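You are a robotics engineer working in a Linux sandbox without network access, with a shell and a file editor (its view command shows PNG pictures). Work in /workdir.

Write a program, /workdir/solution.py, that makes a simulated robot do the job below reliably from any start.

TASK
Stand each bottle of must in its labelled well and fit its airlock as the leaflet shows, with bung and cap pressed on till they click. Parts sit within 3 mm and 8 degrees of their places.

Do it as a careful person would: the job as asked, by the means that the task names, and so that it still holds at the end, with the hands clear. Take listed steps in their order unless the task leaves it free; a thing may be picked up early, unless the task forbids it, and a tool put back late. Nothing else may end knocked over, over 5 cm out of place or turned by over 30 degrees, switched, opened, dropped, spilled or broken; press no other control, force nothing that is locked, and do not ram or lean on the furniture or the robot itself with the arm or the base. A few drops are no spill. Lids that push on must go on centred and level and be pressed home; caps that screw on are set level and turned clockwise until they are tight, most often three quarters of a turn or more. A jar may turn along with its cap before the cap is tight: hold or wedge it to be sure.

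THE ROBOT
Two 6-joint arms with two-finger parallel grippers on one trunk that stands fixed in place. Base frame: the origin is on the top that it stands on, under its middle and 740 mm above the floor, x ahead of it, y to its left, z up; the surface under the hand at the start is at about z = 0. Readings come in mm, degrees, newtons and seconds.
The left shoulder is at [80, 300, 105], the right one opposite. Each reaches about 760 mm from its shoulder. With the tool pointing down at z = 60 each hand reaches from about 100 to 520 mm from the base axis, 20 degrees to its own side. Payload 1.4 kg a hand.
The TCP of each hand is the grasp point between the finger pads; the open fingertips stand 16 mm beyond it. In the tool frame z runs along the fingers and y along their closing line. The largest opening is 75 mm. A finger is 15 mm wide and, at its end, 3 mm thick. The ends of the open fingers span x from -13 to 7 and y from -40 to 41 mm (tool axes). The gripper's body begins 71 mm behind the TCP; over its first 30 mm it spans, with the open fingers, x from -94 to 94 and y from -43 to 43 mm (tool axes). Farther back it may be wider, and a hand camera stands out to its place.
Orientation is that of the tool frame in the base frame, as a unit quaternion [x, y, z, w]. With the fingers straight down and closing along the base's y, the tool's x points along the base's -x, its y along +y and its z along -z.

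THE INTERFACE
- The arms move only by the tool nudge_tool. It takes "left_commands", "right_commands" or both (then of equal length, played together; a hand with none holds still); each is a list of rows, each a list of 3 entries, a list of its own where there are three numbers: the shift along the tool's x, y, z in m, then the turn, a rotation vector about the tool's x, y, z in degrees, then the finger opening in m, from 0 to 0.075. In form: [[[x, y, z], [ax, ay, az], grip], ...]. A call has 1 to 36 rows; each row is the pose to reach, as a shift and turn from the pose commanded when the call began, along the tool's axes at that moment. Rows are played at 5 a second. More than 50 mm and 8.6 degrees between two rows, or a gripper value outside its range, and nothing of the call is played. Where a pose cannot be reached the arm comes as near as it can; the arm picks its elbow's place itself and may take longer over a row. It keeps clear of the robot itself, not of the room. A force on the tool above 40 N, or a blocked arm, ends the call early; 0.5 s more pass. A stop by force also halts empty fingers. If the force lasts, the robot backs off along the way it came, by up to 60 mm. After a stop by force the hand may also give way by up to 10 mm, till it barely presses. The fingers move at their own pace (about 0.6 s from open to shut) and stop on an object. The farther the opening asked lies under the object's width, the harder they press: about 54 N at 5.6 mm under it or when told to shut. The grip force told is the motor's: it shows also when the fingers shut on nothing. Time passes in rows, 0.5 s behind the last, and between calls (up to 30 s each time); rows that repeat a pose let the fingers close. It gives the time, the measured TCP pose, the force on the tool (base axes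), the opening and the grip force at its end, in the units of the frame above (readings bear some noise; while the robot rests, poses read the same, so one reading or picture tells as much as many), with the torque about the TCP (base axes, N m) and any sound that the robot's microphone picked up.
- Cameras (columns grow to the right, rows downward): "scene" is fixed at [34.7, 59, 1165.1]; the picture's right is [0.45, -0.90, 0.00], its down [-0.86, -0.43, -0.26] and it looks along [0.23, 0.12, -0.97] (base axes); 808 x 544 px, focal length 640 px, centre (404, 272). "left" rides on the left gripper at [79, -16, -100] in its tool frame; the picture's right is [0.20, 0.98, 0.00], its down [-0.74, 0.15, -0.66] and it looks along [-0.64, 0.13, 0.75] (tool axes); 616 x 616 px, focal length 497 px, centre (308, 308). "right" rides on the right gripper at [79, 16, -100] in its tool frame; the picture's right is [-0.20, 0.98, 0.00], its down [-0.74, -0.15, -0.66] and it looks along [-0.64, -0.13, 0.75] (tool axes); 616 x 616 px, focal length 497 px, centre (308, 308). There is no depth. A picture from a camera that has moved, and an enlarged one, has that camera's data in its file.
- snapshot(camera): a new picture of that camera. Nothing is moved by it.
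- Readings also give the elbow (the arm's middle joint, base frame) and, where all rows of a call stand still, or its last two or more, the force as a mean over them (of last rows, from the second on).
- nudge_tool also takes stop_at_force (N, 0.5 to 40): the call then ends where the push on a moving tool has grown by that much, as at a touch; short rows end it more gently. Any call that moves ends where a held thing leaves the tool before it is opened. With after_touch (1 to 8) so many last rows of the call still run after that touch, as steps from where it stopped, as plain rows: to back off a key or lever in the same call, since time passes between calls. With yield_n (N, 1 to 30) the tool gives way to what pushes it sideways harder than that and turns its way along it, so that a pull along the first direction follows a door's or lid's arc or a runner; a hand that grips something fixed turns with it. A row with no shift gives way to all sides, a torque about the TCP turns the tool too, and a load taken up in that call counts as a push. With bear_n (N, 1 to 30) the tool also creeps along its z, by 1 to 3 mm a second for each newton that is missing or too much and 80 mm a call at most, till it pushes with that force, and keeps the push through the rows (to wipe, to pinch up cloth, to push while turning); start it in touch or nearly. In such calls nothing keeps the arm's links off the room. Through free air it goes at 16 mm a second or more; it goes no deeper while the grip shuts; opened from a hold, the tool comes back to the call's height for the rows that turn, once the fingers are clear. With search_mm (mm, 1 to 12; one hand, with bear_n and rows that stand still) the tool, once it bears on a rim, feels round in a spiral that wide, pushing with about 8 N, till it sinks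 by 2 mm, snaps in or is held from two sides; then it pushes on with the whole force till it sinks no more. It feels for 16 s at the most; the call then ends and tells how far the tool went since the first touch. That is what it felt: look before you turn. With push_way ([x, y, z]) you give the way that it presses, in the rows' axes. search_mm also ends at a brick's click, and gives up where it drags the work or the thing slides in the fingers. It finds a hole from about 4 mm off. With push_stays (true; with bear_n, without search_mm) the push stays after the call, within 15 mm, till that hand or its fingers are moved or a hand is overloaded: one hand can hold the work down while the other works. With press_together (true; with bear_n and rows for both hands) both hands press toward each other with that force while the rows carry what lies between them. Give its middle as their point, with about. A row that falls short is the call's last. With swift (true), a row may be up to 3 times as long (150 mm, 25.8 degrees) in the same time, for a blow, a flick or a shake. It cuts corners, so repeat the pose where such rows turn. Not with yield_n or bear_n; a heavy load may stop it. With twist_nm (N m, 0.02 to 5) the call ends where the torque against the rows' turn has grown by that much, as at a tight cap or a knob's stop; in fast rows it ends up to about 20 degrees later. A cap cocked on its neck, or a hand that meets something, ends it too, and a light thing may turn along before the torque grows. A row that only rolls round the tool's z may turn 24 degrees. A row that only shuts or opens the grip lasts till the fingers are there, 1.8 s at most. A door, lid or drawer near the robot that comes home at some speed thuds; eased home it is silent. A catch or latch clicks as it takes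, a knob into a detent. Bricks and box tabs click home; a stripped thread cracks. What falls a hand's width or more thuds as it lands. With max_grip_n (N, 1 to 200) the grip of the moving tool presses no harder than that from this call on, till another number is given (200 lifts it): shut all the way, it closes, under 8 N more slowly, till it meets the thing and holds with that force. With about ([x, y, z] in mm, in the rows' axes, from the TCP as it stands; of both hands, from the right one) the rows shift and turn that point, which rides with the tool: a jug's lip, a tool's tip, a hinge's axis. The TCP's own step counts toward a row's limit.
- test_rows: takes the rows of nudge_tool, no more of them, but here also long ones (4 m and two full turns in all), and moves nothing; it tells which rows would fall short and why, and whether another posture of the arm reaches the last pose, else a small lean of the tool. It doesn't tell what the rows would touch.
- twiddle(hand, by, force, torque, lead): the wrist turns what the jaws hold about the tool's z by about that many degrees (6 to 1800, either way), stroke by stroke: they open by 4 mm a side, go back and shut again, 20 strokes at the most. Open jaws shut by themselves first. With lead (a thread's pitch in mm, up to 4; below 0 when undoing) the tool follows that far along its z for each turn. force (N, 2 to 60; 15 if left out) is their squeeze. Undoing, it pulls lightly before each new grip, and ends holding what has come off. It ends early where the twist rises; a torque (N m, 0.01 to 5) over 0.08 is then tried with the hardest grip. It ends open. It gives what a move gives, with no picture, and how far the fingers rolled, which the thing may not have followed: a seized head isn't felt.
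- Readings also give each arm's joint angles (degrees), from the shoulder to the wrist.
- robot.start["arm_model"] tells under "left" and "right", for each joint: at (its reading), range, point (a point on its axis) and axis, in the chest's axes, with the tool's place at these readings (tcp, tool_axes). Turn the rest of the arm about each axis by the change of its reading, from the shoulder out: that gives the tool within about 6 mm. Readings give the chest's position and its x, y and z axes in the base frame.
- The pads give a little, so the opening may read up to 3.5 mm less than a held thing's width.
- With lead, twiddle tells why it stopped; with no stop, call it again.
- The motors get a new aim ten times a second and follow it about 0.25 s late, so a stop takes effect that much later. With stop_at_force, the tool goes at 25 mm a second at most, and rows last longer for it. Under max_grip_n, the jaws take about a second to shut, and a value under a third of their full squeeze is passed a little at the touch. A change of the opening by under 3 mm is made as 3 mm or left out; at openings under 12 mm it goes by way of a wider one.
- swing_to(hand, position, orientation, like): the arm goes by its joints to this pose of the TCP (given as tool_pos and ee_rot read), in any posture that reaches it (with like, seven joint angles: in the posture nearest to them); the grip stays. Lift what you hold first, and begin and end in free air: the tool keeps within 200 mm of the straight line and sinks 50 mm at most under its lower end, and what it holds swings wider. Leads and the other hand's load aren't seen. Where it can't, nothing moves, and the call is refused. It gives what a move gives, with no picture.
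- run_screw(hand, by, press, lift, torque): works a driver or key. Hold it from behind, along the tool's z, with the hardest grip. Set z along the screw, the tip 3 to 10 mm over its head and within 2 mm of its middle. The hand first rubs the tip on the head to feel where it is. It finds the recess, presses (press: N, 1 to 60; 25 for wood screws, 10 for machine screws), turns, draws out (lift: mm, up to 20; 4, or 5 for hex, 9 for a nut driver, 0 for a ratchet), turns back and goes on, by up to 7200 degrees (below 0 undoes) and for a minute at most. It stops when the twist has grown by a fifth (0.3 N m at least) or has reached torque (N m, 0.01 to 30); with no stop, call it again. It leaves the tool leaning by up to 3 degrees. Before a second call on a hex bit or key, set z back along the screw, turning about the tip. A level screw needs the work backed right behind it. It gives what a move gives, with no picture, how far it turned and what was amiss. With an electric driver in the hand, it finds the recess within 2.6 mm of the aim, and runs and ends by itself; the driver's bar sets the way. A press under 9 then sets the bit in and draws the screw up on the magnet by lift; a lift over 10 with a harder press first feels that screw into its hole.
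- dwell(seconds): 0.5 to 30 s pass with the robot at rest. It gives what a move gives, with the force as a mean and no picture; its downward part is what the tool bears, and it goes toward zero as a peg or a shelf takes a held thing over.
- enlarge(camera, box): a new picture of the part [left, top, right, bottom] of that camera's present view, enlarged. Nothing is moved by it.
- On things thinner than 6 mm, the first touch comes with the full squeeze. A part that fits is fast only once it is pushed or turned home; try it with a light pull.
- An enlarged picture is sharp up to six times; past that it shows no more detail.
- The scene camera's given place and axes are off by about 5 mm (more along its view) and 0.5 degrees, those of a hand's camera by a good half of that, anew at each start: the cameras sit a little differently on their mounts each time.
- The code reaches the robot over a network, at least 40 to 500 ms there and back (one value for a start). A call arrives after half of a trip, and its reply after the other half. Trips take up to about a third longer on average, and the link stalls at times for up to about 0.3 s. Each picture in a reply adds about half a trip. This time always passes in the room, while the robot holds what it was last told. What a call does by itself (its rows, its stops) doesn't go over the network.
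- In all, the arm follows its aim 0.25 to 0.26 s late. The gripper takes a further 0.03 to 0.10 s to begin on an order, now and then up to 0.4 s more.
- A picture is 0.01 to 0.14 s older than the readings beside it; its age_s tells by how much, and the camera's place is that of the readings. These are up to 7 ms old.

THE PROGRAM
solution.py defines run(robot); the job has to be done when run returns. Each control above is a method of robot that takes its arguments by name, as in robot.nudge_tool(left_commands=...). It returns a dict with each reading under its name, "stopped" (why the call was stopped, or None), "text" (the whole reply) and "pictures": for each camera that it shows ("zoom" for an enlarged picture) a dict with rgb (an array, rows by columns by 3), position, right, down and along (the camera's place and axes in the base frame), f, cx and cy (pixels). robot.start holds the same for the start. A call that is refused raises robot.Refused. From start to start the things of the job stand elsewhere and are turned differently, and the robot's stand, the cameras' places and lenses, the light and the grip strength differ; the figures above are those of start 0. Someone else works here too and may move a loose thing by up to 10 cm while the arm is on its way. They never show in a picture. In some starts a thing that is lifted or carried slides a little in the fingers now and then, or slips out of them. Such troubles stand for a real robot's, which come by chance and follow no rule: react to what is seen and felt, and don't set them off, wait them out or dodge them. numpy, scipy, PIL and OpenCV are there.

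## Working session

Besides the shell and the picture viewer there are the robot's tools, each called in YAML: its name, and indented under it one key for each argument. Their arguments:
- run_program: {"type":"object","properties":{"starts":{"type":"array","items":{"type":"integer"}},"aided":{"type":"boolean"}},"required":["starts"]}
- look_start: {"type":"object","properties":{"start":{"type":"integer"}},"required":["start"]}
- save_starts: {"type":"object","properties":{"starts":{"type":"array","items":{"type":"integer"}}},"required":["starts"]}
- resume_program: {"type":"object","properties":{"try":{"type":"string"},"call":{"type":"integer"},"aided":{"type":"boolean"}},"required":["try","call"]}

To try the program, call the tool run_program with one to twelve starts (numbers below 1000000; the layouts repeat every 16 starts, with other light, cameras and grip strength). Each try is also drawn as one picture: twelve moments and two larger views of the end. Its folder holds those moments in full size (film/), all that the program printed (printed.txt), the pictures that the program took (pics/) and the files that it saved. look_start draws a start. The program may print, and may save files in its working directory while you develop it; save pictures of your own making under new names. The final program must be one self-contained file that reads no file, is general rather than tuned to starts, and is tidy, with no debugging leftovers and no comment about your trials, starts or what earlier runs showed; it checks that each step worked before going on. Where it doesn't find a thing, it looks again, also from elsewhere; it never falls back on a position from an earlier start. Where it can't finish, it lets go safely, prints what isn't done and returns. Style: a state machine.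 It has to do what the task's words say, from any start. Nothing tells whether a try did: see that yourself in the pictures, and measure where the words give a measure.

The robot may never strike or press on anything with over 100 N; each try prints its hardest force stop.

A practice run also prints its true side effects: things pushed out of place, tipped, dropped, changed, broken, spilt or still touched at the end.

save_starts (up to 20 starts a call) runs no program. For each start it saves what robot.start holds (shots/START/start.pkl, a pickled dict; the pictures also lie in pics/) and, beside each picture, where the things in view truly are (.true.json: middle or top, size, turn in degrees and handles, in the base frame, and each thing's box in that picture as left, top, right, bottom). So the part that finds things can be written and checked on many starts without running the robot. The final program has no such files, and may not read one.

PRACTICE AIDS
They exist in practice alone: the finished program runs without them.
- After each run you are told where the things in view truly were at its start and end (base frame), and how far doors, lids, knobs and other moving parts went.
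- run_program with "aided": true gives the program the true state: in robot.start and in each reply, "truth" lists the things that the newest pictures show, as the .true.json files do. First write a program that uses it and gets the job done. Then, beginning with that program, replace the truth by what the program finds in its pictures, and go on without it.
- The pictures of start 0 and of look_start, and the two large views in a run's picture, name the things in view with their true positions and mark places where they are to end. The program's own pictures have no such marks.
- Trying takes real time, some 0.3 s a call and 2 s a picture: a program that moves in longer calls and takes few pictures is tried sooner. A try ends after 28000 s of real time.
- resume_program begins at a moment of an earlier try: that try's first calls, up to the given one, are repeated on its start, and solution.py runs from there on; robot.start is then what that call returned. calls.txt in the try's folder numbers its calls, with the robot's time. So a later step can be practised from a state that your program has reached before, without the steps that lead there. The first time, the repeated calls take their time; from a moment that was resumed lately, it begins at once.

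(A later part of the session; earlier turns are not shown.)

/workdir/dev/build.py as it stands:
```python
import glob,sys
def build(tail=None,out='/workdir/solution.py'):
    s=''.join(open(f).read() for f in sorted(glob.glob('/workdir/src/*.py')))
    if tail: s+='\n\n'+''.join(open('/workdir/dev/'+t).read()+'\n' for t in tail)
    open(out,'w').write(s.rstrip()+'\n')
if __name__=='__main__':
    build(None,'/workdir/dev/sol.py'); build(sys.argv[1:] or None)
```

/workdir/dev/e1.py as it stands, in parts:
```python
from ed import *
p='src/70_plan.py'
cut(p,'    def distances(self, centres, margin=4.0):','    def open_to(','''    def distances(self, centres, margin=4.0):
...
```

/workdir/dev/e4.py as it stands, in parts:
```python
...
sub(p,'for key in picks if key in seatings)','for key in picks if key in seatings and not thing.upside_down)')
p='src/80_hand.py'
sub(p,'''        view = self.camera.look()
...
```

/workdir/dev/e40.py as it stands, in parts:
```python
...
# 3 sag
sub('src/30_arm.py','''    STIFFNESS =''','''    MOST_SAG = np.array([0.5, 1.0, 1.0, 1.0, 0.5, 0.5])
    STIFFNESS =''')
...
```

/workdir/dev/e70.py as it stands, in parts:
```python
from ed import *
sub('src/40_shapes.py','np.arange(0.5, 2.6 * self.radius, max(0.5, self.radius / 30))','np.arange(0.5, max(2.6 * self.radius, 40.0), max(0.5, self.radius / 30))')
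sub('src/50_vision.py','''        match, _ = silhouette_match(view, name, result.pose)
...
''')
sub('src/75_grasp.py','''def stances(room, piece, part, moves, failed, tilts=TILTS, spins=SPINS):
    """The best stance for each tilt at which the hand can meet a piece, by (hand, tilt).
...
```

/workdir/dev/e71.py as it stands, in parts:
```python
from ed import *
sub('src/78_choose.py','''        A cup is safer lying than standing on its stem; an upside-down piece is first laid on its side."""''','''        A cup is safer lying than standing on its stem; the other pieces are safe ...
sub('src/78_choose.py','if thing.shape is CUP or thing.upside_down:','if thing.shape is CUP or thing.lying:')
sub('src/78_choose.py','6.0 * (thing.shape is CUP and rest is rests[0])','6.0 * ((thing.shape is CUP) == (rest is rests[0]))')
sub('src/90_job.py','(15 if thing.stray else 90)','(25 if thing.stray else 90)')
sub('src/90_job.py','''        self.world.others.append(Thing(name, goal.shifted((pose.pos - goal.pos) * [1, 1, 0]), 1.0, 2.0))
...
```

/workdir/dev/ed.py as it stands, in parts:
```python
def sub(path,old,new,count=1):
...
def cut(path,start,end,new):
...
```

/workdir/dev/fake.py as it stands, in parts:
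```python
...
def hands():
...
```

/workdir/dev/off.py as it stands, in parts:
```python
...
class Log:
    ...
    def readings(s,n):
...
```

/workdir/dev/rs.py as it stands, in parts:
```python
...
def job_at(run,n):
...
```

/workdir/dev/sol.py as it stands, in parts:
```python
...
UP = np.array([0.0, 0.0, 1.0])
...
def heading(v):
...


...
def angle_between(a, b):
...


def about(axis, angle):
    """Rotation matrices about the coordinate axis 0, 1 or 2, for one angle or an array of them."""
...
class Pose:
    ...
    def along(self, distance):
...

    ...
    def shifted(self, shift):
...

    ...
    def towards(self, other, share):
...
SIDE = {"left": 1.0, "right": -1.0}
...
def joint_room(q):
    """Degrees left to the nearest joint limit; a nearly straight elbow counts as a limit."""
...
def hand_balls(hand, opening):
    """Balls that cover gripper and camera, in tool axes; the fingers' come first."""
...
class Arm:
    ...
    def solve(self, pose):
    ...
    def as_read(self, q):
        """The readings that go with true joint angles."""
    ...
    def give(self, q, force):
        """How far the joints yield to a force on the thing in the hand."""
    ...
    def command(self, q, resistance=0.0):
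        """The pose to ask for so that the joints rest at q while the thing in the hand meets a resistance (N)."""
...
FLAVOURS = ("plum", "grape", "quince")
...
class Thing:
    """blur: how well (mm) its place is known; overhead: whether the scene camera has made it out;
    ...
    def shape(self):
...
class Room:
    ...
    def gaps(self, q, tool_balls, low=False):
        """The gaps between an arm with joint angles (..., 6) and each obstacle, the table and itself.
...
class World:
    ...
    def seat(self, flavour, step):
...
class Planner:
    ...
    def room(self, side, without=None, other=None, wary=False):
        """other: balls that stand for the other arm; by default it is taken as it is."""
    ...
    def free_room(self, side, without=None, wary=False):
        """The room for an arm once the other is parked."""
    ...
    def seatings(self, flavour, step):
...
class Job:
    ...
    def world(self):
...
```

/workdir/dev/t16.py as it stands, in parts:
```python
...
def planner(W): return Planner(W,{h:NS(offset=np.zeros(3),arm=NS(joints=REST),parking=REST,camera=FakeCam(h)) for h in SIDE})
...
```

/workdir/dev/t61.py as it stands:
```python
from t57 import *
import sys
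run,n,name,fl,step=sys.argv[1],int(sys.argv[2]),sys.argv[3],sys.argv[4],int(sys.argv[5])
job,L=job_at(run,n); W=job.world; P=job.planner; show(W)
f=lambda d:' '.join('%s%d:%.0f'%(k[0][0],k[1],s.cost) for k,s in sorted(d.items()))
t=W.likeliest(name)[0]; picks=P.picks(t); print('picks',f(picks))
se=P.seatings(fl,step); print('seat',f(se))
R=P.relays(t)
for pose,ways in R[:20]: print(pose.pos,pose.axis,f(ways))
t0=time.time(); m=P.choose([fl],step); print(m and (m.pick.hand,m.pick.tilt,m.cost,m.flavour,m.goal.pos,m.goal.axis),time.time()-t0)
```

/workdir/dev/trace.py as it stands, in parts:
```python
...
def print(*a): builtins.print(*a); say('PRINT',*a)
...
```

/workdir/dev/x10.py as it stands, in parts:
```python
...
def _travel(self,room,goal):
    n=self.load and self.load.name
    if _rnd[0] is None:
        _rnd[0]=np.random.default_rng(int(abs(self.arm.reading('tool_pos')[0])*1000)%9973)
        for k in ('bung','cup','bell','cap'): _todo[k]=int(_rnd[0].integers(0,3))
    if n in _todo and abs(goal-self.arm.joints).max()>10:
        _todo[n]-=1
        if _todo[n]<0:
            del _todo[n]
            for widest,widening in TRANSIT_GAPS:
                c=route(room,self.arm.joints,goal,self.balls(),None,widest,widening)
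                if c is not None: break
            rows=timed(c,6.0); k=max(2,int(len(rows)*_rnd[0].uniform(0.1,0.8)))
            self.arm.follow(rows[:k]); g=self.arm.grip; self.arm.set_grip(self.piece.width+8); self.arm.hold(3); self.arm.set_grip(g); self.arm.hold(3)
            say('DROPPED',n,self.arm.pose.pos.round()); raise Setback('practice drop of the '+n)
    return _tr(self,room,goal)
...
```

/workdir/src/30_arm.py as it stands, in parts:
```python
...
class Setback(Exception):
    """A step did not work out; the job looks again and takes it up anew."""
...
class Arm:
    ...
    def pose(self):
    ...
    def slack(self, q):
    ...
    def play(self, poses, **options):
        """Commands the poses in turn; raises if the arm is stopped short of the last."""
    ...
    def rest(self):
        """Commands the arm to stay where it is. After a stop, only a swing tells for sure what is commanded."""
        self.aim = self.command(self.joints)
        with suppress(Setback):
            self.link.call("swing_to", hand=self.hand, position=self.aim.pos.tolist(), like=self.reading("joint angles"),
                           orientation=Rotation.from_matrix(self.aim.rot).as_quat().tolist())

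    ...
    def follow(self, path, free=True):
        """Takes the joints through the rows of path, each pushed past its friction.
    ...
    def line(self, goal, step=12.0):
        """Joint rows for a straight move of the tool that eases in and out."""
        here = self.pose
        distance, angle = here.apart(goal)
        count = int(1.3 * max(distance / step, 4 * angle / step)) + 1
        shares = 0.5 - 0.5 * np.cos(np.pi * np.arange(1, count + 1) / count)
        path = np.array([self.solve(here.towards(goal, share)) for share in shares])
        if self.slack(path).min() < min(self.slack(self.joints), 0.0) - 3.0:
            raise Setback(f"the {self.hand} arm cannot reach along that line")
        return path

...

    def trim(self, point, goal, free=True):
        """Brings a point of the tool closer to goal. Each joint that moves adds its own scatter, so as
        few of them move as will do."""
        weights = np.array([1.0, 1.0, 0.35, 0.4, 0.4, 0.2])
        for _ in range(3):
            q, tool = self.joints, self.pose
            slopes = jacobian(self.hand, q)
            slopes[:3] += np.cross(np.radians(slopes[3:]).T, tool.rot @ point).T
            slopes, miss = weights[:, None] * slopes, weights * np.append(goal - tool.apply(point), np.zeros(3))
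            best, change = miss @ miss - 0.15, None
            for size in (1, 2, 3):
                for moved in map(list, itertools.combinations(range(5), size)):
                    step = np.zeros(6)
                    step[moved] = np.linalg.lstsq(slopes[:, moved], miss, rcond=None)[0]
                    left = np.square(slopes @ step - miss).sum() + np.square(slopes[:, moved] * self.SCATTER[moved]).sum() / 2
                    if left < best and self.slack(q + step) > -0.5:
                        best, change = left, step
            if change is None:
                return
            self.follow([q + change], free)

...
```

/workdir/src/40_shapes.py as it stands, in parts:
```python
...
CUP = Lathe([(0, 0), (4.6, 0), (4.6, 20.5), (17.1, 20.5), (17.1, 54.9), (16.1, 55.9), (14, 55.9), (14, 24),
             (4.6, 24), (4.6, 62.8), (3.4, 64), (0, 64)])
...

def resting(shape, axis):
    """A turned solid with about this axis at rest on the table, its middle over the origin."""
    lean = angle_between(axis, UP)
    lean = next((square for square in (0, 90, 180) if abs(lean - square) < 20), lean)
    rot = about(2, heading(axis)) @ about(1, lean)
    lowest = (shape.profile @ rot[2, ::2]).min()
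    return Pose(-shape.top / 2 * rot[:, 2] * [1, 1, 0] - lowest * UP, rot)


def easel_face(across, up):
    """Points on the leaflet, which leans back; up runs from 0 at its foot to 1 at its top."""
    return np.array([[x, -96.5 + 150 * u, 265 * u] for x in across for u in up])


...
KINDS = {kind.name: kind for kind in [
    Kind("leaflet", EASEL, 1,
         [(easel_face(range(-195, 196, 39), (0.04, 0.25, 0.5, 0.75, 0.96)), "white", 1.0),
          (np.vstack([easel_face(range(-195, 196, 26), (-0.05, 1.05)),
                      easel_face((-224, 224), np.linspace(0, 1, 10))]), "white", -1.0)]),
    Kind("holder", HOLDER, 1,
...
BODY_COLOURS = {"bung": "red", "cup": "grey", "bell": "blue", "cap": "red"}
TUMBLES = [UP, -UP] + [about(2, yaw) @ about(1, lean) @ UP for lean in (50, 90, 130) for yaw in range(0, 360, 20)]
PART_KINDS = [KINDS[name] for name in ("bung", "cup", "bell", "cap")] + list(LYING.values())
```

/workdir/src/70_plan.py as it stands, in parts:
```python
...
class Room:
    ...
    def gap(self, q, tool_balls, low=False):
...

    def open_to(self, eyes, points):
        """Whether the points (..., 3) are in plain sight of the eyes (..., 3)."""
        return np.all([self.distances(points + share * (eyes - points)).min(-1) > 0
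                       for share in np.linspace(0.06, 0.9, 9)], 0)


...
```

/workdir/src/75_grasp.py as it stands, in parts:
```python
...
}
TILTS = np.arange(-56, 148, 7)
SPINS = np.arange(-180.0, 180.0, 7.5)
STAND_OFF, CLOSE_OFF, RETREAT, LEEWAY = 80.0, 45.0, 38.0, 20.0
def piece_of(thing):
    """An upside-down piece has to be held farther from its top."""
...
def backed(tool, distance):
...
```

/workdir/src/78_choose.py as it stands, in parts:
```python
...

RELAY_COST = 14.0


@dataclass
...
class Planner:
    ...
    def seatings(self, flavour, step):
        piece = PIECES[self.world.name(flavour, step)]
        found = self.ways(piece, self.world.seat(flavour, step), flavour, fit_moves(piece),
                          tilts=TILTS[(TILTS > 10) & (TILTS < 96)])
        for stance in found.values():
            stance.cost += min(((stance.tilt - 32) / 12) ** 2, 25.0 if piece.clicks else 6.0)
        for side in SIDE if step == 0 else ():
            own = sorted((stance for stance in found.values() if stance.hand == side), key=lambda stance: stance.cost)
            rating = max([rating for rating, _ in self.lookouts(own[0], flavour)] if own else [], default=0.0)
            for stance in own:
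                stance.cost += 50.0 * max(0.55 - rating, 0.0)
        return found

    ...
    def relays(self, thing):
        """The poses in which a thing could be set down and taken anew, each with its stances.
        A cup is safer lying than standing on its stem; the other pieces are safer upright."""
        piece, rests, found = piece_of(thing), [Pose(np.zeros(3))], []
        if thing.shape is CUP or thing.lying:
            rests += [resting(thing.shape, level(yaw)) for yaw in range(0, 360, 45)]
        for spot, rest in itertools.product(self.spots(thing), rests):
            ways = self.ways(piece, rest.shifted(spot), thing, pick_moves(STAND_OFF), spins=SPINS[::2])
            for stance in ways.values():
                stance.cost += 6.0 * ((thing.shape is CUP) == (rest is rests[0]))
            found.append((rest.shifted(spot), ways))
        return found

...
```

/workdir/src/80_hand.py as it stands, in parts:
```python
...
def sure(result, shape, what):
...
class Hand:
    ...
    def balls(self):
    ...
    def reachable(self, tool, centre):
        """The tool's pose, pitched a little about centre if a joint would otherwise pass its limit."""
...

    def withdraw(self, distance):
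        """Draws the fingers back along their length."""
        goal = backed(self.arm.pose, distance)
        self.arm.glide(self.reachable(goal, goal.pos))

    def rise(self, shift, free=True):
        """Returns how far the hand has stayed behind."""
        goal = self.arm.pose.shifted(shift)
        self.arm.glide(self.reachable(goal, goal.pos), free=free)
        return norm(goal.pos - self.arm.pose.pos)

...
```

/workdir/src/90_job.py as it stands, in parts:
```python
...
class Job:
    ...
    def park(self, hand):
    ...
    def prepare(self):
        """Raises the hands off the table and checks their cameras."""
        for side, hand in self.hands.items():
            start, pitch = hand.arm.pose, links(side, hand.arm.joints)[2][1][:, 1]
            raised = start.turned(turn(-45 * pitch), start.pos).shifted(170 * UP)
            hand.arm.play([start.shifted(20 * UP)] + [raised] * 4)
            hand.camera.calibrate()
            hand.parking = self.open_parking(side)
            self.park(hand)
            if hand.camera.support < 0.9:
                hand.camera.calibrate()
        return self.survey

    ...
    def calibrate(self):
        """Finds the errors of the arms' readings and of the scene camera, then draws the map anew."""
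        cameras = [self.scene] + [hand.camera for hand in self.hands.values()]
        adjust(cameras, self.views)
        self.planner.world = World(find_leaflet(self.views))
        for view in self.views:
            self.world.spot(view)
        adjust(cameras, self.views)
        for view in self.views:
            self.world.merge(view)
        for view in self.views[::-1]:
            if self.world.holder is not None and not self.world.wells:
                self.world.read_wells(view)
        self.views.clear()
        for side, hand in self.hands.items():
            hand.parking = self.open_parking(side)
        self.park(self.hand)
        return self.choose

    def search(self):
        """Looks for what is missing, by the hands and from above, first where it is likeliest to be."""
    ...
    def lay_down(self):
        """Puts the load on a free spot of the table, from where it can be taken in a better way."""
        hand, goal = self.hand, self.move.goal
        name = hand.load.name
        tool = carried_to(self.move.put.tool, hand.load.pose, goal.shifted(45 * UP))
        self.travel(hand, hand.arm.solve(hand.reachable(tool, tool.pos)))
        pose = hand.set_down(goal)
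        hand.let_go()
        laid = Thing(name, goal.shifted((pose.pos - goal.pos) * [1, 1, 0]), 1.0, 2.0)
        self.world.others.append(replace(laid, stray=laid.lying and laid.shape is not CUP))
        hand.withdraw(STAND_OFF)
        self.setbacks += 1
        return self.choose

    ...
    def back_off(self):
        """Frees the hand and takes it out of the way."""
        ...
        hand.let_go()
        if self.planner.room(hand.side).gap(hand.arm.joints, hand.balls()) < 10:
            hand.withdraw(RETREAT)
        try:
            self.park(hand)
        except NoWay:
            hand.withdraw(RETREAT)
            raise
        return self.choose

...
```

```bash
cd /workdir; for s in 75 81 82 83; do echo == $s; grep -E 'MOVE bung|stroke|INSPECT bung|MOVE cup|out of reach' runs/048_start$s/dev.txt | awk '/MOVE cup/{exit} /stroke/{s=$3" "$4$5$6; next} {if(s)print "    last stroke",s; s=""; print}' | cut -c1-130; done; cat > dev/t60.py <<'EOF'
from rs import *
job,L=job_at('048_start78',340); job.link.readings=L.readings(340)
arm=job.hands['right'].arm; arm.lever=np.array([0,0,12.]); q=arm.joints; room=job.planner.free_room('right','quince')
for F in (8,15,18,19,20,21,24): qq=arm.solve(arm.command(q,F*UP)); print(F,room.gaps(qq,hand_balls('right',31),True)[-1].round(1),joint_room(qq).round())
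for fl in FLAVOURS:
  for step in (1,4):
    out=[]
    for k,s in sorted(job.planner.seatings(fl,step).items()):
        a=job.hands[k[0]].arm; a.lever=np.array([0,0,12.]); q=a.solve(s.tool); room=job.planner.free_room(k[0],fl); Fm=0
        for F in range(12,46,3):
            qq=a.as_read(q)-a.give(q,F*UP)
            if room.gaps(qq,hand_balls(k[0],31),True)[-1]>0 and joint_room(qq)>0: Fm=F
            else: break
        out.append('%s%d:%d'%(k[0][0],k[1],Fm))
    print(fl,step,job.world.seat(fl,step).pos.round(),*out)
EOF
python3 dev/t60.py
```

```text
== 75
[275]   MOVE bung [482. 270.  14.] left tilt 35 cost 0.0+0.1 -> grape [317.  -2. 136.]
[308]   MOVE bung [322. 215.  14.] left tilt 28 cost 0.0+0.1 -> grape [317.  -2. 136.]
    last stroke 24.0 [-1.6,1.4,6.7]
[353]   INSPECT bung [-0.39  0.41  0.1 ]  ang 0.8 True
[363]   MOVE bung [118. 144.  14.] right tilt 35 cost 0.0+0.1 -> quince [308. -98. 136.]
    last stroke 21.0 [-0.3,-2.0,5.8]
[415]   INSPECT bung [-0.49 -0.28  0.12]  ang 0.6 True
[425]   MOVE bung [480.  63.  16.] left tilt 105 cost 7.2+12.4 -> None [260. 214.  16.]
[473]   MOVE bung [250. 204.  16.] left tilt 56 cost 2.3+4.0 -> plum [327.  93. 136.]
    last stroke 18.0 [-0.9,0.9,7.7]
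[529]   INSPECT bung [-2.18  1.44  1.24]  ang 0.1 True
== 81
[259]   MOVE bung [619. 241.  14.] left tilt 35 cost 0.1+0.1 -> plum [299. 182. 136.]
[287]   MOVE bung [187. 184.  14.] left tilt 21 cost 0.4+1.1 -> plum [299. 182. 136.]
    last stroke 21.0 [0.5,0.4,7.5]
[322]   INSPECT bung [-1.61  0.26  1.58]  ang 1.3 True
[327]   MOVE bung [215. 268.  14.] left tilt 21 cost 2.5+0.9 -> grape [296.  86. 136.]
    last stroke 21.0 [0.2,1.0,7.6]
[364]   INSPECT bung [-0.89  0.53  0.61]  ang 1.3 True
[369]   MOVE bung [373. 171.  14.] left tilt 0 cost 3.4+0.1 -> None [150.  59.   0.]
[399]   MOVE bung [150.  59.  14.] left tilt 28 cost 0.1+0.1 -> quince [292. -10. 136.]
    last stroke 24.0 [0.0,-0.6,7.6]
[440]   INSPECT bung [-0.33  0.37  0.05]  ang 0.8 True
== 82
[285]   MOVE bung [111. 135.  14.] right tilt 35 cost 0.1+0.1 -> quince [293.  41. 136.]
    last stroke 27.0 [-1.1,-0.4,6.7]
[324]   INSPECT bung [-0.24 -0.26  0.05]  ang 0.6 True
[329]   MOVE bung [410. 285.  14.] left tilt 28 cost 0.1+0.1 -> plum [275. 232. 136.]
[359]   MOVE bung [304. 363.  14.] left tilt 28 cost 0.4+0.1 -> plum [275. 232. 136.]
    last stroke 21.0 [-0.6,-1.0,8.3]
[398]   INSPECT bung [-0.58  0.1   0.22]  ang 0.5 True
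[403]   MOVE bung [404. 286.  14.] left tilt 28 cost 0.1+0.1 -> grape [284. 137. 136.]
    last stroke 24.0 [0.6,1.3,7.2]
[445]   INSPECT bung [-0.33  0.21 -0.09]  ang 0.9 True
== 83
[241]   MOVE bung [448. 160.  14.] left tilt 35 cost 0.0+0.1 -> grape [ 211. -115.  136.]
    last stroke 24.0 [-0.8,0.4,6.2]
[289]   INSPECT bung [-0.29  0.7   0.39]  ang 0.6 True
[294]   MOVE bung [521. 241.  14.] left tilt 35 cost 0.0+0.1 -> plum [ 307. -108.  136.]
[323]   MOVE bung [ 163. -266.   14.] right tilt -14 cost 4.0+1.8 -> None [230.  -0.   0.]
[353]   MOVE bung [230.  -1.  14.] left tilt 35 cost 0.0+0.1 -> plum [ 307. -108.  136.]
[370]   MOVE bung [230.  -1.  14.] right tilt 28 cost 2.0+0.1 -> plum [ 307. -108.  136.]
[383]   MOVE bung [304.  41.  16.] left tilt 112 cost 12.5+8.5 -> None [240.  90.  16.]
[416]   MOVE bung [251.  99.  16.] left tilt 56 cost 3.3+4.0 -> plum [ 307. -108.  136.]
    last stroke 24.0 [-1.2,0.7,7.5]
[456]   INSPECT bung [-1.25  1.71  0.84]  ang 0.5 True
[461]   MOVE bung [294. -19.  21.] right tilt 105 cost 10.6+6.1 -> None [240.  50.  16.]
[474]   MOVE bung [291. -18.  16.] left tilt -42 cost 0.2+5.7 -> None [330. 140.   0.]
[507]   MOVE bung [329. 139.  14.] left tilt 35 cost 0.0+0.1 -> quince [ 116. -122.  136.]
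    last stroke 21.0 [0.2,-0.9,7.3]
[550]   INSPECT bung [-0.12  0.51  0.07]  ang 0.7 True
8 12.4 40.0
15 -9.5 33.0
18 -17.4 31.0
19 -19.7 30.0
20 -21.9 29.0
21 -23.8 28.0
24 -28.6 25.0
plum 1 [ 312. -106.  136.] l28:45 l35:45 l42:45 l49:45 l56:45 l63:45 l70:39 l77:33 l84:30 l91:33 r14:45 r21:45 r28:45 r35:45 r42:45 r49:27 r56:21 r63:18 r70:18 r77:15 r84:15 r91:30
plum 4 [ 312. -106.  192.] l35:42 l42:45 l49:45 l56:45 l63:45 l70:45 l77:45 l84:33 l91:33 r21:45 r28:45 r35:45 r42:45 r49:42 r56:30 r63:21 r70:18 r77:18 r84:18 r91:18
grape 1 [ 312. -202.  136.] l42:45 l49:45 l56:45 l63:45 l70:45 l77:45 l84:45 l91:45 r14:45 r21:45 r28:45 r35:42 r42:24 r49:15 r56:0 r63:0 r70:12 r77:15 r84:12 r91:12
grape 4 [ 312. -202.  192.] l49:45 l56:45 l63:45 l70:45 l77:45 l84:45 l91:45 r21:45 r28:45 r35:45 r42:45 r49:33 r56:18 r63:12 r70:12 r77:15 r84:18 r91:21
quince 1 [ 312. -298.  136.] l63:45 l70:45 l77:45 l84:45 l91:45 r14:45 r21:45 r28:45 r35:36 r42:18 r49:0 r56:0 r63:0 r70:12 r77:12 r84:15
quince 4 [ 312. -298.  192.] l70:45 l77:45 l84:45 l91:45 r21:45 r28:45 r35:42 r42:39 r49:30 r56:15 r63:15 r70:12 r77:12 r84:15 r91:18
```

```bash
cd /workdir/dev; cat > e72.py <<'EOF'
from ed import *
sub('src/90_job.py','''            hand.arm.play([start.shifted(20 * UP)] + [raised] * 4)
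''','''            hand.arm.play([start.shifted(20 * UP)] + [raised] * 4)
            hand.arm.rest()
''')
sub('src/30_arm.py','''"""Commands the arm to stay where it is. After a stop, only a swing tells for sure what is commanded."""''','''"""Commands the arm to stay where it is. Rows count from the commanded pose, which only a swing tells for sure."""''')
sub('src/75_grasp.py','TILTS = np.arange(-56, 148, 7)','TILTS = np.arange(-175, 176, 7)')
sub('src/70_plan.py','''    def open_to(self''','''    def lets_press(self, tool, force):
        """Whether the robot lets the soft arm aim as far beyond a tool pose as it takes to press with this force."""
        q = self.arm.solve(tool)
        aim = self.arm.as_read(q) - self.arm.give(q, force * UP)
        return joint_room(aim) > 0 and self.gaps(aim, hand_balls(self.hand, 35.0))[-1] > -8

    def open_to(self''')
sub('src/78_choose.py','''        for stance in found.values():
            stance.cost += min(((stance.tilt - 32) / 12) ** 2, 25.0 if piece.clicks else 6.0)
''','''        rooms = {side: self.free_room(side, flavour) for side in SIDE}
        for stance in found.values():
            stance.cost += min(((stance.tilt - 32) / 12) ** 2, 25.0 if piece.clicks else 6.0)
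            for force, cost in WEAK_PRESS_COSTS if piece.clicks else ():
                stance.cost += cost * (not rooms[stance.hand].lets_press(stance.tool, force))
''')
sub('src/78_choose.py','RELAY_COST = 14.0\n','RELAY_COST = 14.0\nWEAK_PRESS_COSTS = ((24.0, 60.0), (30.0, 15.0), (39.0, 3.0))\n')
cut('src/40_shapes.py','def resting(shape, axis):','def easel_face','''def leaning(azimuth, lean):
    return about(2, azimuth) @ about(1, lean) @ UP


def resting(shape, axis, settling=20.0):
    """A turned solid with this axis on the table, its middle over the origin. By up to settling it drops square."""
    lean = angle_between(axis, UP)
    lean = next((square for square in (0, 90, 180) if abs(lean - square) < settling), lean)
    rot = about(2, heading(axis)) @ about(1, lean)
    lowest = (shape.profile @ rot[2, ::2]).min()
    return Pose(-shape.top / 2 * rot[:, 2] * [1, 1, 0] - lowest * UP, rot)


''')
sub('src/40_shapes.py','about(2, yaw) @ about(1, lean) @ UP for lean','leaning(yaw, lean) for lean')
cut('src/78_choose.py','''        A cup is safer lying''','''        for spot, rest in''','''        A cup is safer lying than standing on its stem; the other pieces are safer upright.
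        An upside-down piece is let go once it will drop on its side."""
        piece, rests, found = piece_of(thing), [Pose(np.zeros(3))], []
        if thing.shape is CUP or thing.lying:
            rests += [resting(thing.shape, leaning(yaw, 90 + 15 * thing.upside_down), 0.0) for yaw in range(0, 360, 45)]
        if thing.upside_down and thing.shape is not CUP:
            rests.append(resting(thing.shape, -UP))
''')
cut('src/90_job.py','''        laid = Thing(name, goal''','''        hand.withdraw(STAND_OFF)''','''        middle = pose.along(KINDS[name].shape.top / 2)
        laid = Thing(name, resting(KINDS[name].shape, goal.axis).shifted(middle * [1, 1, 0]), 1.0, 2.0)
        self.world.others.append(replace(laid, stray=laid.lying and laid.shape is not CUP))
''')
cut('src/90_job.py','''        if self.planner.room(hand.side).gap(hand.arm.joints, hand.balls()) < 10:''','''        return self.choose

    def give_up''','''        if self.planner.room(hand.side).gap(hand.arm.joints, hand.balls()) < 10:
            hand.withdraw(RETREAT)
        try:
            self.park(hand)
        except NoWay:
            hand.withdraw(RETREAT)
            raise
''')
cut('src/80_hand.py','''    def withdraw(self, distance):''','''    def rise''','''    def withdraw(self, distance):
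        """Draws the fingers back along their length, or as near to that as the joints allow."""
        here = self.arm.pose
        goals = [self.reachable(goal, goal.pos) for share, up in ((1.0, 0.0), (0.7, 0.5), (0.5, 0.0), (0.0, 0.6))
                 for goal in [backed(here, share * distance).shifted(up * distance * UP)]]
        goal = next(filter(self.arm.can_glide, goals), None)
        if goal is not None:
            self.arm.glide(goal)

''')
cut('src/30_arm.py','''        path = np.array([self.solve(here.towards''','''    def trim''','''        return np.array([self.solve(here.towards(goal, share)) for share in shares])

    def can_glide(self, goal):
        return self.slack(self.line(goal)).min() >= min(self.slack(self.joints), 0.0) - 3.0

    def glide(self, goal, step=12.0, free=True):
        if not self.can_glide(goal):
            raise Setback(f"the {self.hand} arm cannot reach along that line")
        self.follow(self.line(goal, step), free)

''')
EOF
python3 e72.py; cd /workdir; python3 dev/build.py devlog.py trace.py x6.py; sed -i 's/^for pose,ways in R\[:20\].*//; s/^R=P.relays.*//' dev/t61.py; export OMP_NUM_THREADS=1 OPENBLAS_NUM_THREADS=1; for a in "048_start76 493 bung plum 1" "048_start78 417 bung plum 1" "048_start75 1219 cap plum 4" "048_start83 1058 cap plum 4" "048_start82 969 bell grape 3"; do python3 dev/t61.py $a | sed 's/np.int64//g; s/np.float64//g; s/array//g' | cut -c1-260; done
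```

```text
   holder(296,-23,19)0.97 rack(444,-320,4)0.93 bung*~180/136(456,-17,14)0.86 cup(154,-146,32)0.94 cup(404,-126,32)0.89 cup(372,-495,32)0.85 bell(507,-89,16)0.95 bell(210,-75,16)0.95 bell(88,-134,16)0.95 cap(302,-253,12)0.95 cap(278,-342,12)0.95 cap(374,-253,12
picks l-161:1 l-154:0 l-147:0 l-140:0 l-133:1 l147:4 l154:3 l161:4 l168:7 r-168:3 r-161:2 r-154:2 r-147:2 r-140:2 r-133:3 r168:30 r175:32
seat l14:5 l21:1 l28:0 l35:0 l42:1 l49:5 l56:82 l63:85 l70:88 l77:92 l84:98 l91:46 r21:22 r28:0 r35:0 r42:1 r49:2 r56:4 r63:7 r70:11 r77:19 r84:21 r91:27
('left', (154), (59.47477208176916), None, ([530.  ,  18.34,  22.54]), ([-0.  , -0.97, -0.26])) 7.558561086654663
   holder(311,-201,19)0.85 rack(438,-523,4)0.91 bung*~180/-100(130,61,14)0.83 cup(475,-666,32)0.84 cup(584,-495,32)0.77 cup(469,-185,32)0.77 bell(436,-317,16)0.95 bell(303,-675,16)0.95 bell(355,-525,16)0.95 cap(406,-96,12)0.95 cap(293,-512,12)0.94 cap(335,-422
picks l-175:0 l-168:0 l-161:0 l-154:1 l-147:1 l-140:2 l-133:3 l147:3 l154:1 l161:1 l168:1 l175:0 r-175:0 r-168:0 r-161:0 r-154:0 r-147:0 r-140:0 r-133:1 r147:4 r154:2 r161:2 r168:2 r175:2
seat l28:3 l35:0 l42:1 l49:2 l56:4 l63:7 l70:10 l77:17 l84:22 l91:27 r14:5 r21:1 r28:0 r35:0 r42:1 r49:5 r56:82 r63:85 r70:88 r77:93 r84:98 r91:29
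('right', (154), (41.733616838767645), None, ([250.  , 130.9 ,  22.54]), ([ 0.  ,  0.97, -0.26])) 7.934092283248901
   holder(317,-2,19)0.90 rack(442,-325,4)0.96 cup~90/36(514,-214,17)0.48 cap*~180/-62(562,-298,12)0.89 []
picks r-161:5 r-154:0 r-147:0 r-140:5 r-133:10
seat l28:2 l35:0 l42:1 l49:2 l56:4 l63:25 l70:28 l77:32 l84:97 l91:102 r35:5 r42:1 r49:2 r56:4 r63:7 r70:13 r77:17 r84:23 r91:29
('right', (-140), (76.66221459088946), None, ([ 310.  , -267.63,   25.77]), ([ 0.  ,  0.97, -0.26])) 7.229333877563477
   holder(211,-115,19)0.95 rack(439,-525,4)0.96 cap*~129/-11(548,-266,22)0.76 cap*(553,-272,12)0.72 []
picks r-175:36 r154:28 r161:28 r168:29 r175:29
seat l35:5 l42:1 l49:2 l56:4 l63:7 l70:10 l77:15 l84:19 l91:25 r21:6 r28:1 r35:0 r42:1 r49:2 r56:7 r63:26 r70:16 r77:19 r84:25 r91:32
('right', (154), (68.27960330201562), None, ([410.  , 108.31,  25.77]), ([ 0.  ,  0.97, -0.26])) 6.862721681594849
   holder(284,136,19)0.97 rack(504,-122,4)0.88 bell*~90/122(366,109,9)0.77 bell(395,-114,16)0.46 cap(219,-347,12)0.95 cap(221,-55,12)0.95 cap(397,-384,12)0.91 []
picks l-98:30 l-91:27 r-126:31 r-119:33 r-112:52 r133:33 r140:32
seat l21:24 l28:2 l35:0 l42:1 l49:2 l56:4 l63:6 l70:6 l77:7 l84:7 l91:9 r42:5 r49:2 r56:4 r63:6 r70:7 r77:7 r84:8 r91:8
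('left', (-91), (62.05675481503413), None, ([130.  , -61.37,   9.5 ]), ([0., 1., 0.])) 4.885713577270508
```

```bash
cd /workdir; cp -r src src_bak_048; sed -i "s/for k in ('bung','cup','bell','cap'):/for k in ('bung','bell','cap'):/" dev/x10.py; python3 dev/build.py devlog.py trace.py x10.py; df -h /workdir | tail -1
```

```text
/dev/vda        252G   15G   67G  19% /
```

run_program:
  starts: [76,78,84,85,86,87]

```text
start 76: the program ran to its end; ended at 1950 s after 1013 calls; force stops 0; side effects: none; picture: runs/049_start76/film.png
truly, at the start (base frame, mm): bottle holder middle [294.0, -24.0, 19.0], turned -86.0 degrees; plum must bottle middle [503.0, -3.0, 71.0], turned -56.0 degrees; airlock cup middle [152.0, -146.0, 32.0], turned -50.0 degrees; airlock bell middle [208.0, -76.0, 17.0], turned 70.0 degrees; grape must bottle middle [356.0, 378.0, 71.0], turned -38.0 degrees; airlock cup middle [401.0, -127.0, 32.0], turned 142.0 degrees; airlock bell middle [86.0, -133.0, 17.0], turned 155.0 degrees; quince must bottle middle [504.0, 122.0, 71.0], turned -76.0 degrees; airlock cup middle [367.0, -494.0, 32.0], turned 54.0 degrees; airlock bell middle [504.0, -91.0, 17.0], turned -157.0 degrees; rubber bung middle [399.0, 192.0, 14.0], turned -83.0 degrees; airlock cap middle [275.0, -342.0, 12.0], turned -100.0 degrees; rubber bung middle [473.0, 375.0, 14.0], turned 66.0 degrees; airlock cap middle [371.0, -253.0, 12.0], turned -117.0 degrees; rubber bung middle [267.0, 270.0, 14.0], turned 118.0 degrees; airlock cap middle [300.0, -253.0, 12.0], turned 105.0 degrees
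truly, at the end (base frame, mm): bottle holder middle [294.0, -25.0, 19.0], turned -86.0 degrees; plum must bottle middle [288.0, 69.0, 81.0], turned -67.0 degrees; grape must bottle middle [294.0, -25.0, 81.0], turned -109.0 degrees; airlock cup middle [287.0, 69.0, 176.0], turned -155.0 degrees; airlock bell middle [293.0, -26.0, 195.0], turned -153.0 degrees; quince must bottle middle [302.0, -118.0, 81.0], turned -90.0 degrees; rubber bung middle [288.0, 69.0, 150.0], turned -147.0 degrees; airlock cap middle [301.0, -118.0, 204.0], turned -24.0 degrees; airlock cap middle [293.0, -25.0, 204.0], turned -70.0 degrees; airlock cap middle [287.0, 69.0, 204.0], turned 123.0 degrees
Setback in carry: practice drop of the bung
Setback in fetch: the bung is not to be seen where it should be
Setback in carry: practice drop of the bell
Setback in carry: practice drop of the cap
Setback in insert: the cap has not gone in
All three airlocks are fitted.

start 78: the program ran to its end; ended at 1782 s after 750 calls; force stops 0; side effects: none; picture: runs/049_start78/film.png
truly, at the start (base frame, mm): bottle holder middle [310.0, -200.0, 19.0], turned -90.0 degrees; plum must bottle middle [154.0, -209.0, 71.0], turned 58.0 degrees; airlock cup middle [580.0, -492.0, 32.0], turned -35.0 degrees; grape must bottle middle [133.0, 93.0, 71.0], turned 130.0 degrees; airlock cup middle [467.0, -184.0, 32.0], turned -5.0 degrees; airlock bell middle [352.0, -523.0, 17.0], turned -125.0 degrees; quince must bottle middle [436.0, -1.0, 71.0], turned -64.0 degrees; airlock cup middle [472.0, -662.0, 32.0], turned 128.0 degrees; airlock bell middle [433.0, -315.0, 17.0], turned 56.0 degrees; rubber bung middle [122.0, 1.0, 14.0], turned 84.0 degrees; airlock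 cap middle [404.0, -95.0, 12.0], turned -175.0 degrees; rubber bung middle [580.0, 106.0, 14.0], turned -27.0 degrees; airlock cap middle [291.0, -509.0, 12.0], turned 54.0 degrees; rubber bung middle [206.0, -25.0, 14.0], turned -85.0 degrees; airlock cap middle [333.0, -420.0, 12.0], turned 64.0 degrees; airlock holder middle [440.0, -520.0, 15.0], turned -90.0 degrees
truly, at the end (base frame, mm): bottle holder middle [310.0, -200.0, 19.0], turned -90.0 degrees; plum must bottle middle [311.0, -104.0, 81.0], turned 80.0 degrees; airlock bell middle [526.0, -549.0, 9.0], turned 152.0 degrees; grape must bottle middle [309.0, -200.0, 81.0], turned 73.0 degrees; airlock cup middle [310.0, -104.0, 176.0], turned -34.0 degrees; quince must bottle middle [310.0, -296.0, 81.0], turned -105.0 degrees; airlock cup middle [309.0, -200.0, 176.0], turned -166.0 degrees; airlock bell middle [310.0, -200.0, 195.0], turned 26.0 degrees; airlock cap middle [404.0, -95.0, 12.0], turned -175.0 degrees; rubber bung middle [310.0, -296.0, 150.0], turned -103.0 degrees; airlock cap middle [291.0, -509.0, 12.0], turned 54.0 degrees; airlock cap middle [333.0, -420.0, 12.0], turned 64.0 degrees
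Setback in carry: practice drop of the bung
Setback in carry: practice drop of the bell
Not done: the plum must lacks: bell, cap; the grape must lacks: cap; the quince must lacks: cap

start 84: the program crashed; ended at 222 s after 115 calls; force stops 0; side effects: none; picture: runs/049_start84/film.png
truly, at the start (base frame, mm): bottle holder middle [297.0, -27.0, 19.0], turned -107.0 degrees; plum must bottle middle [232.0, 211.0, 71.0], turned 97.0 degrees; airlock cup middle [478.0, -113.0, 32.0], turned 59.0 degrees; airlock bell middle [152.0, -125.0, 17.0], turned -94.0 degrees; grape must bottle middle [323.0, 241.0, 71.0], turned 79.0 degrees; airlock cup middle [466.0, -218.0, 32.0], turned 42.0 degrees; airlock bell middle [358.0, -307.0, 17.0], turned 6.0 degrees; quince must bottle middle [438.0, 397.0, 71.0], turned 154.0 degrees; airlock cup middle [173.0, -527.0, 32.0], turned 143.0 degrees; airlock bell middle [193.0, -404.0, 17.0], turned 116.0 degrees; rubber bung middle [474.0, 60.0, 14.0], turned -102.0 degrees; airlock cap middle [330.0, -514.0, 12.0], turned -140.0 degrees; rubber bung middle [286.0, 425.0, 14.0], turned 39.0 degrees; airlock cap middle [271.0, -375.0, 12.0], turned 176.0 degrees; rubber bung middle [528.0, 205.0, 14.0], turned -176.0 degrees; airlock cap middle [407.0, -527.0, 12.0], turned 30.0 degrees
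truly, at the end (base frame, mm): bottle holder middle [297.0, -27.0, 19.0], turned -107.0 degrees; plum must bottle middle [232.0, 211.0, 71.0], turned 97.0 degrees; airlock cup middle [478.0, -113.0, 32.0], turned 59.0 degrees; airlock bell middle [152.0, -125.0, 17.0], turned -94.0 degrees; grape must bottle middle [323.0, 241.0, 71.0], turned 79.0 degrees; airlock cup middle [466.0, -218.0, 32.0], turned 42.0 degrees; airlock bell middle [358.0, -307.0, 17.0], turned 6.0 degrees; quince must bottle middle [148.0, -6.0, 71.0], turned 63.0 degrees; airlock cup middle [173.0, -527.0, 32.0], turned 143.0 degrees; airlock bell middle [193.0, -404.0, 17.0], turned 116.0 degrees; rubber bung middle [474.0, 60.0, 14.0], turned -102.0 degrees; airlock cap middle [330.0, -514.0, 12.0], turned -140.0 degrees; rubber bung middle [286.0, 425.0, 14.0], turned 39.0 degrees; airlock cap middle [271.0, -375.0, 12.0], turned 176.0 degrees; rubber bung middle [528.0, 205.0, 14.0], turned -176.0 degrees; airlock cap middle [407.0, -527.0, 12.0], turned 30.0 degrees
Traceback (most recent call last):
  File "solution.py", line 3082, in run
    job.run()
    ~~~~~~~^^
  File "solution.py", line 2547, in run
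    state = state()
  File "solution.py", line 3012, in g
    return f(self)
  File "solution.py", line 2876, in lay_down
    laid = Thing(name, resting(KINDS[name].shape, goal.axis).shifted(middle * [1, 1, 0]), 1.0, 2.0)
                       ~~~~~~~^^^^^^^^^^^^^^^^^^^^^^^^^^^^^^
  File "solution.py", line 668, in resting
    lowest = (shape.profile @ rot[2, ::2]).min()
              ^^^^^^^^^^^^^
AttributeError: 'Clear' object has no attribute 'profile'

start 85: the program ran to its end; ended at 1789 s after 848 calls; force stops 0; side effects: none; picture: runs/049_start85/film.png
truly, at the start (base frame, mm): bottle holder middle [256.0, -52.0, 19.0], turned -20.0 degrees; plum must bottle middle [207.0, 289.0, 71.0], turned 127.0 degrees; airlock cup middle [236.0, -277.0, 32.0], turned 98.0 degrees; airlock bell middle [276.0, -183.0, 17.0], turned -92.0 degrees; grape must bottle middle [443.0, 400.0, 71.0], turned -159.0 degrees; airlock cup middle [208.0, -399.0, 32.0], turned -6.0 degrees; airlock bell middle [544.0, -444.0, 17.0], turned -109.0 degrees; quince must bottle middle [197.0, 110.0, 71.0], turned 112.0 degrees; airlock cup middle [150.0, -275.0, 32.0], turned 118.0 degrees; airlock bell middle [318.0, -234.0, 17.0], turned -7.0 degrees; rubber bung middle [403.0, 198.0, 14.0], turned 34.0 degrees; airlock cap middle [286.0, -535.0, 12.0], turned -93.0 degrees; rubber bung middle [317.0, 132.0, 14.0], turned -2.0 degrees; airlock cap middle [305.0, -453.0, 12.0], turned 156.0 degrees; rubber bung middle [400.0, 125.0, 14.0], turned -81.0 degrees; airlock cap middle [351.0, -357.0, 12.0], turned 36.0 degrees
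truly, at the end (base frame, mm): bottle holder middle [256.0, -53.0, 19.0], turned -20.0 degrees; plum must bottle middle [166.0, -20.0, 81.0], turned 79.0 degrees; airlock cup middle [166.0, -20.0, 176.0], turned -166.0 degrees; airlock bell middle [255.0, -52.0, 195.0], turned -49.0 degrees; grape must bottle middle [254.0, -53.0, 81.0], turned 125.0 degrees; airlock cup middle [346.0, -86.0, 176.0], turned 96.0 degrees; airlock bell middle [620.0, -323.0, 11.0], turned -18.0 degrees; quince must bottle middle [346.0, -86.0, 81.0], turned 114.0 degrees; airlock cup middle [254.0, -53.0, 176.0], turned 157.0 degrees; airlock bell middle [347.0, -85.0, 195.0], turned 37.0 degrees; airlock cap middle [286.0, -535.0, 12.0], turned -93.0 degrees; airlock cap middle [305.0, -453.0, 12.0], turned 156.0 degrees
Setback in carry: practice drop of the bung
Setback in fetch: the bung is not to be seen where it should be
Setback in fetch: the left arm was stopped: stopped in row 8 (left hand): the held thing left the tool; the commanded pose is now the measured one
Setback in carry: practice drop of the bell
Not done: the plum must lacks: bell, cap; the grape must lacks: cap; the quince must lacks: cap

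start 86: the program ran to its end; ended at 2287 s after 1199 calls; force stops 0; side effects: none; picture: runs/049_start86/film.png
truly, at the start (base frame, mm): bottle holder middle [349.0, 186.0, 19.0], turned -87.0 degrees; plum must bottle middle [232.0, 389.0, 71.0], turned 149.0 degrees; airlock cup middle [217.0, 171.0, 32.0], turned -61.0 degrees; airlock bell middle [451.0, -2.0, 17.0], turned 128.0 degrees; grape must bottle middle [316.0, 641.0, 71.0], turned -174.0 degrees; airlock cup middle [604.0, 7.0, 32.0], turned 151.0 degrees; airlock bell middle [191.0, -50.0, 17.0], turned -1.0 degrees; quince must bottle middle [200.0, 290.0, 71.0], turned -89.0 degrees; airlock cup middle [355.0, -125.0, 40.0], turned 46.0 degrees; airlock bell middle [495.0, -268.0, 17.0], turned 98.0 degrees; rubber bung middle [507.0, 647.0, 14.0], turned 67.0 degrees; airlock cap middle [173.0, -281.0, 12.0], turned 92.0 degrees; rubber bung middle [469.0, 254.0, 14.0], turned 136.0 degrees; airlock cap middle [454.0, -169.0, 12.0], turned -105.0 degrees; rubber bung middle [92.0, 563.0, 14.0], turned -135.0 degrees; airlock cap middle [118.0, 5.0, 12.0], turned -103.0 degrees
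truly, at the end (base frame, mm): bottle holder middle [349.0, 186.0, 19.0], turned -87.0 degrees; plum must bottle middle [343.0, 282.0, 81.0], turned 104.0 degrees; airlock cup middle [353.0, 91.0, 176.0], turned -88.0 degrees; grape must bottle middle [348.0, 184.0, 81.0], turned 109.0 degrees; airlock cup middle [347.0, 184.0, 176.0], turned 174.0 degrees; quince must bottle middle [353.0, 91.0, 81.0], turned -110.0 degrees; airlock cup middle [343.0, 283.0, 176.0], turned 105.0 degrees; rubber bung middle [348.0, 184.0, 150.0], turned -134.0 degrees; airlock cap middle [353.0, 91.0, 204.0], turned -143.0 degrees; rubber bung middle [353.0, 91.0, 150.0], turned 170.0 degrees; airlock cap middle [347.0, 184.0, 204.0], turned 163.0 degrees; rubber bung middle [343.0, 282.0, 150.0], turned 133.0 degrees; airlock cap middle [343.0, 283.0, 204.0], turned 47.0 degrees
Setback in carry: practice drop of the bung
Setback in fetch: the bung is not to be seen where it should be
Setback in lay_down: the right arm was stopped: stopped in row 16 (right hand): the held thing left the tool; the commanded pose is now the measured one
Setback in fetch: the bung lies otherwise than it seemed
Setback in carry: practice drop of the bell
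Setback in carry: practice drop of the cap
Setback in fetch: the cap lies otherwise than it seemed
All three airlocks are fitted.

start 87: the program ran to its end; ended at 2493 s after 1478 calls; force stops 0; side effects: airlock cap on the floor; picture: runs/049_start87/film.png
truly, at the start (base frame, mm): bottle holder middle [374.0, 202.0, 19.0], turned -8.0 degrees; plum must bottle middle [230.0, 425.0, 71.0], turned 131.0 degrees; airlock cup middle [582.0, -117.0, 32.0], turned 20.0 degrees; airlock bell middle [571.0, 197.0, 17.0], turned 90.0 degrees; grape must bottle middle [137.0, 636.0, 71.0], turned 23.0 degrees; airlock cup middle [354.0, -31.0, 17.0], turned 80.0 degrees; airlock bell middle [265.0, -29.0, 17.0], turned 154.0 degrees; quince must bottle middle [510.0, 339.0, 71.0], turned -100.0 degrees; airlock cup middle [222.0, 54.0, 32.0], turned -100.0 degrees; airlock bell middle [509.0, -122.0, 17.0], turned 50.0 degrees; rubber bung middle [388.0, 313.0, 14.0], turned 131.0 degrees; airlock cap middle [525.0, 23.0, 12.0], turned -98.0 degrees; rubber bung middle [217.0, 342.0, 14.0], turned -95.0 degrees; airlock cap middle [111.0, -123.0, 12.0], turned -124.0 degrees; rubber bung middle [202.0, 544.0, 14.0], turned 96.0 degrees; airlock cap middle [249.0, -204.0, 12.0], turned -85.0 degrees
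truly, at the end (base frame, mm): bottle holder middle [374.0, 202.0, 19.0], turned -8.0 degrees; plum must bottle middle [278.0, 215.0, 81.0], turned 65.0 degrees; airlock cup middle [375.0, 199.0, 176.0], turned 24.0 degrees; grape must bottle middle [375.0, 199.0, 81.0], turned -71.0 degrees; airlock cup middle [278.0, 214.0, 176.0], turned -63.0 degrees; airlock bell middle [470.0, 188.0, 195.0], turned 147.0 degrees; quince must bottle middle [469.0, 188.0, 81.0], turned -121.0 degrees; airlock cup middle [469.0, 188.0, 176.0], turned -60.0 degrees; rubber bung middle [278.0, 215.0, 150.0], turned 112.0 degrees; airlock cap middle [375.0, 199.0, 204.0], turned -80.0 degrees; rubber bung middle [469.0, 188.0, 150.0], turned -162.0 degrees; airlock cap middle [278.0, 214.0, 204.0], turned -36.0 degrees
Setback in carry: practice drop of the bung
Setback in carry: practice drop of the bell
Setback in fetch: the cap is not to be seen where it should be
Setback in carry: practice drop of the cap
Not done: the quince must lacks: cap
```

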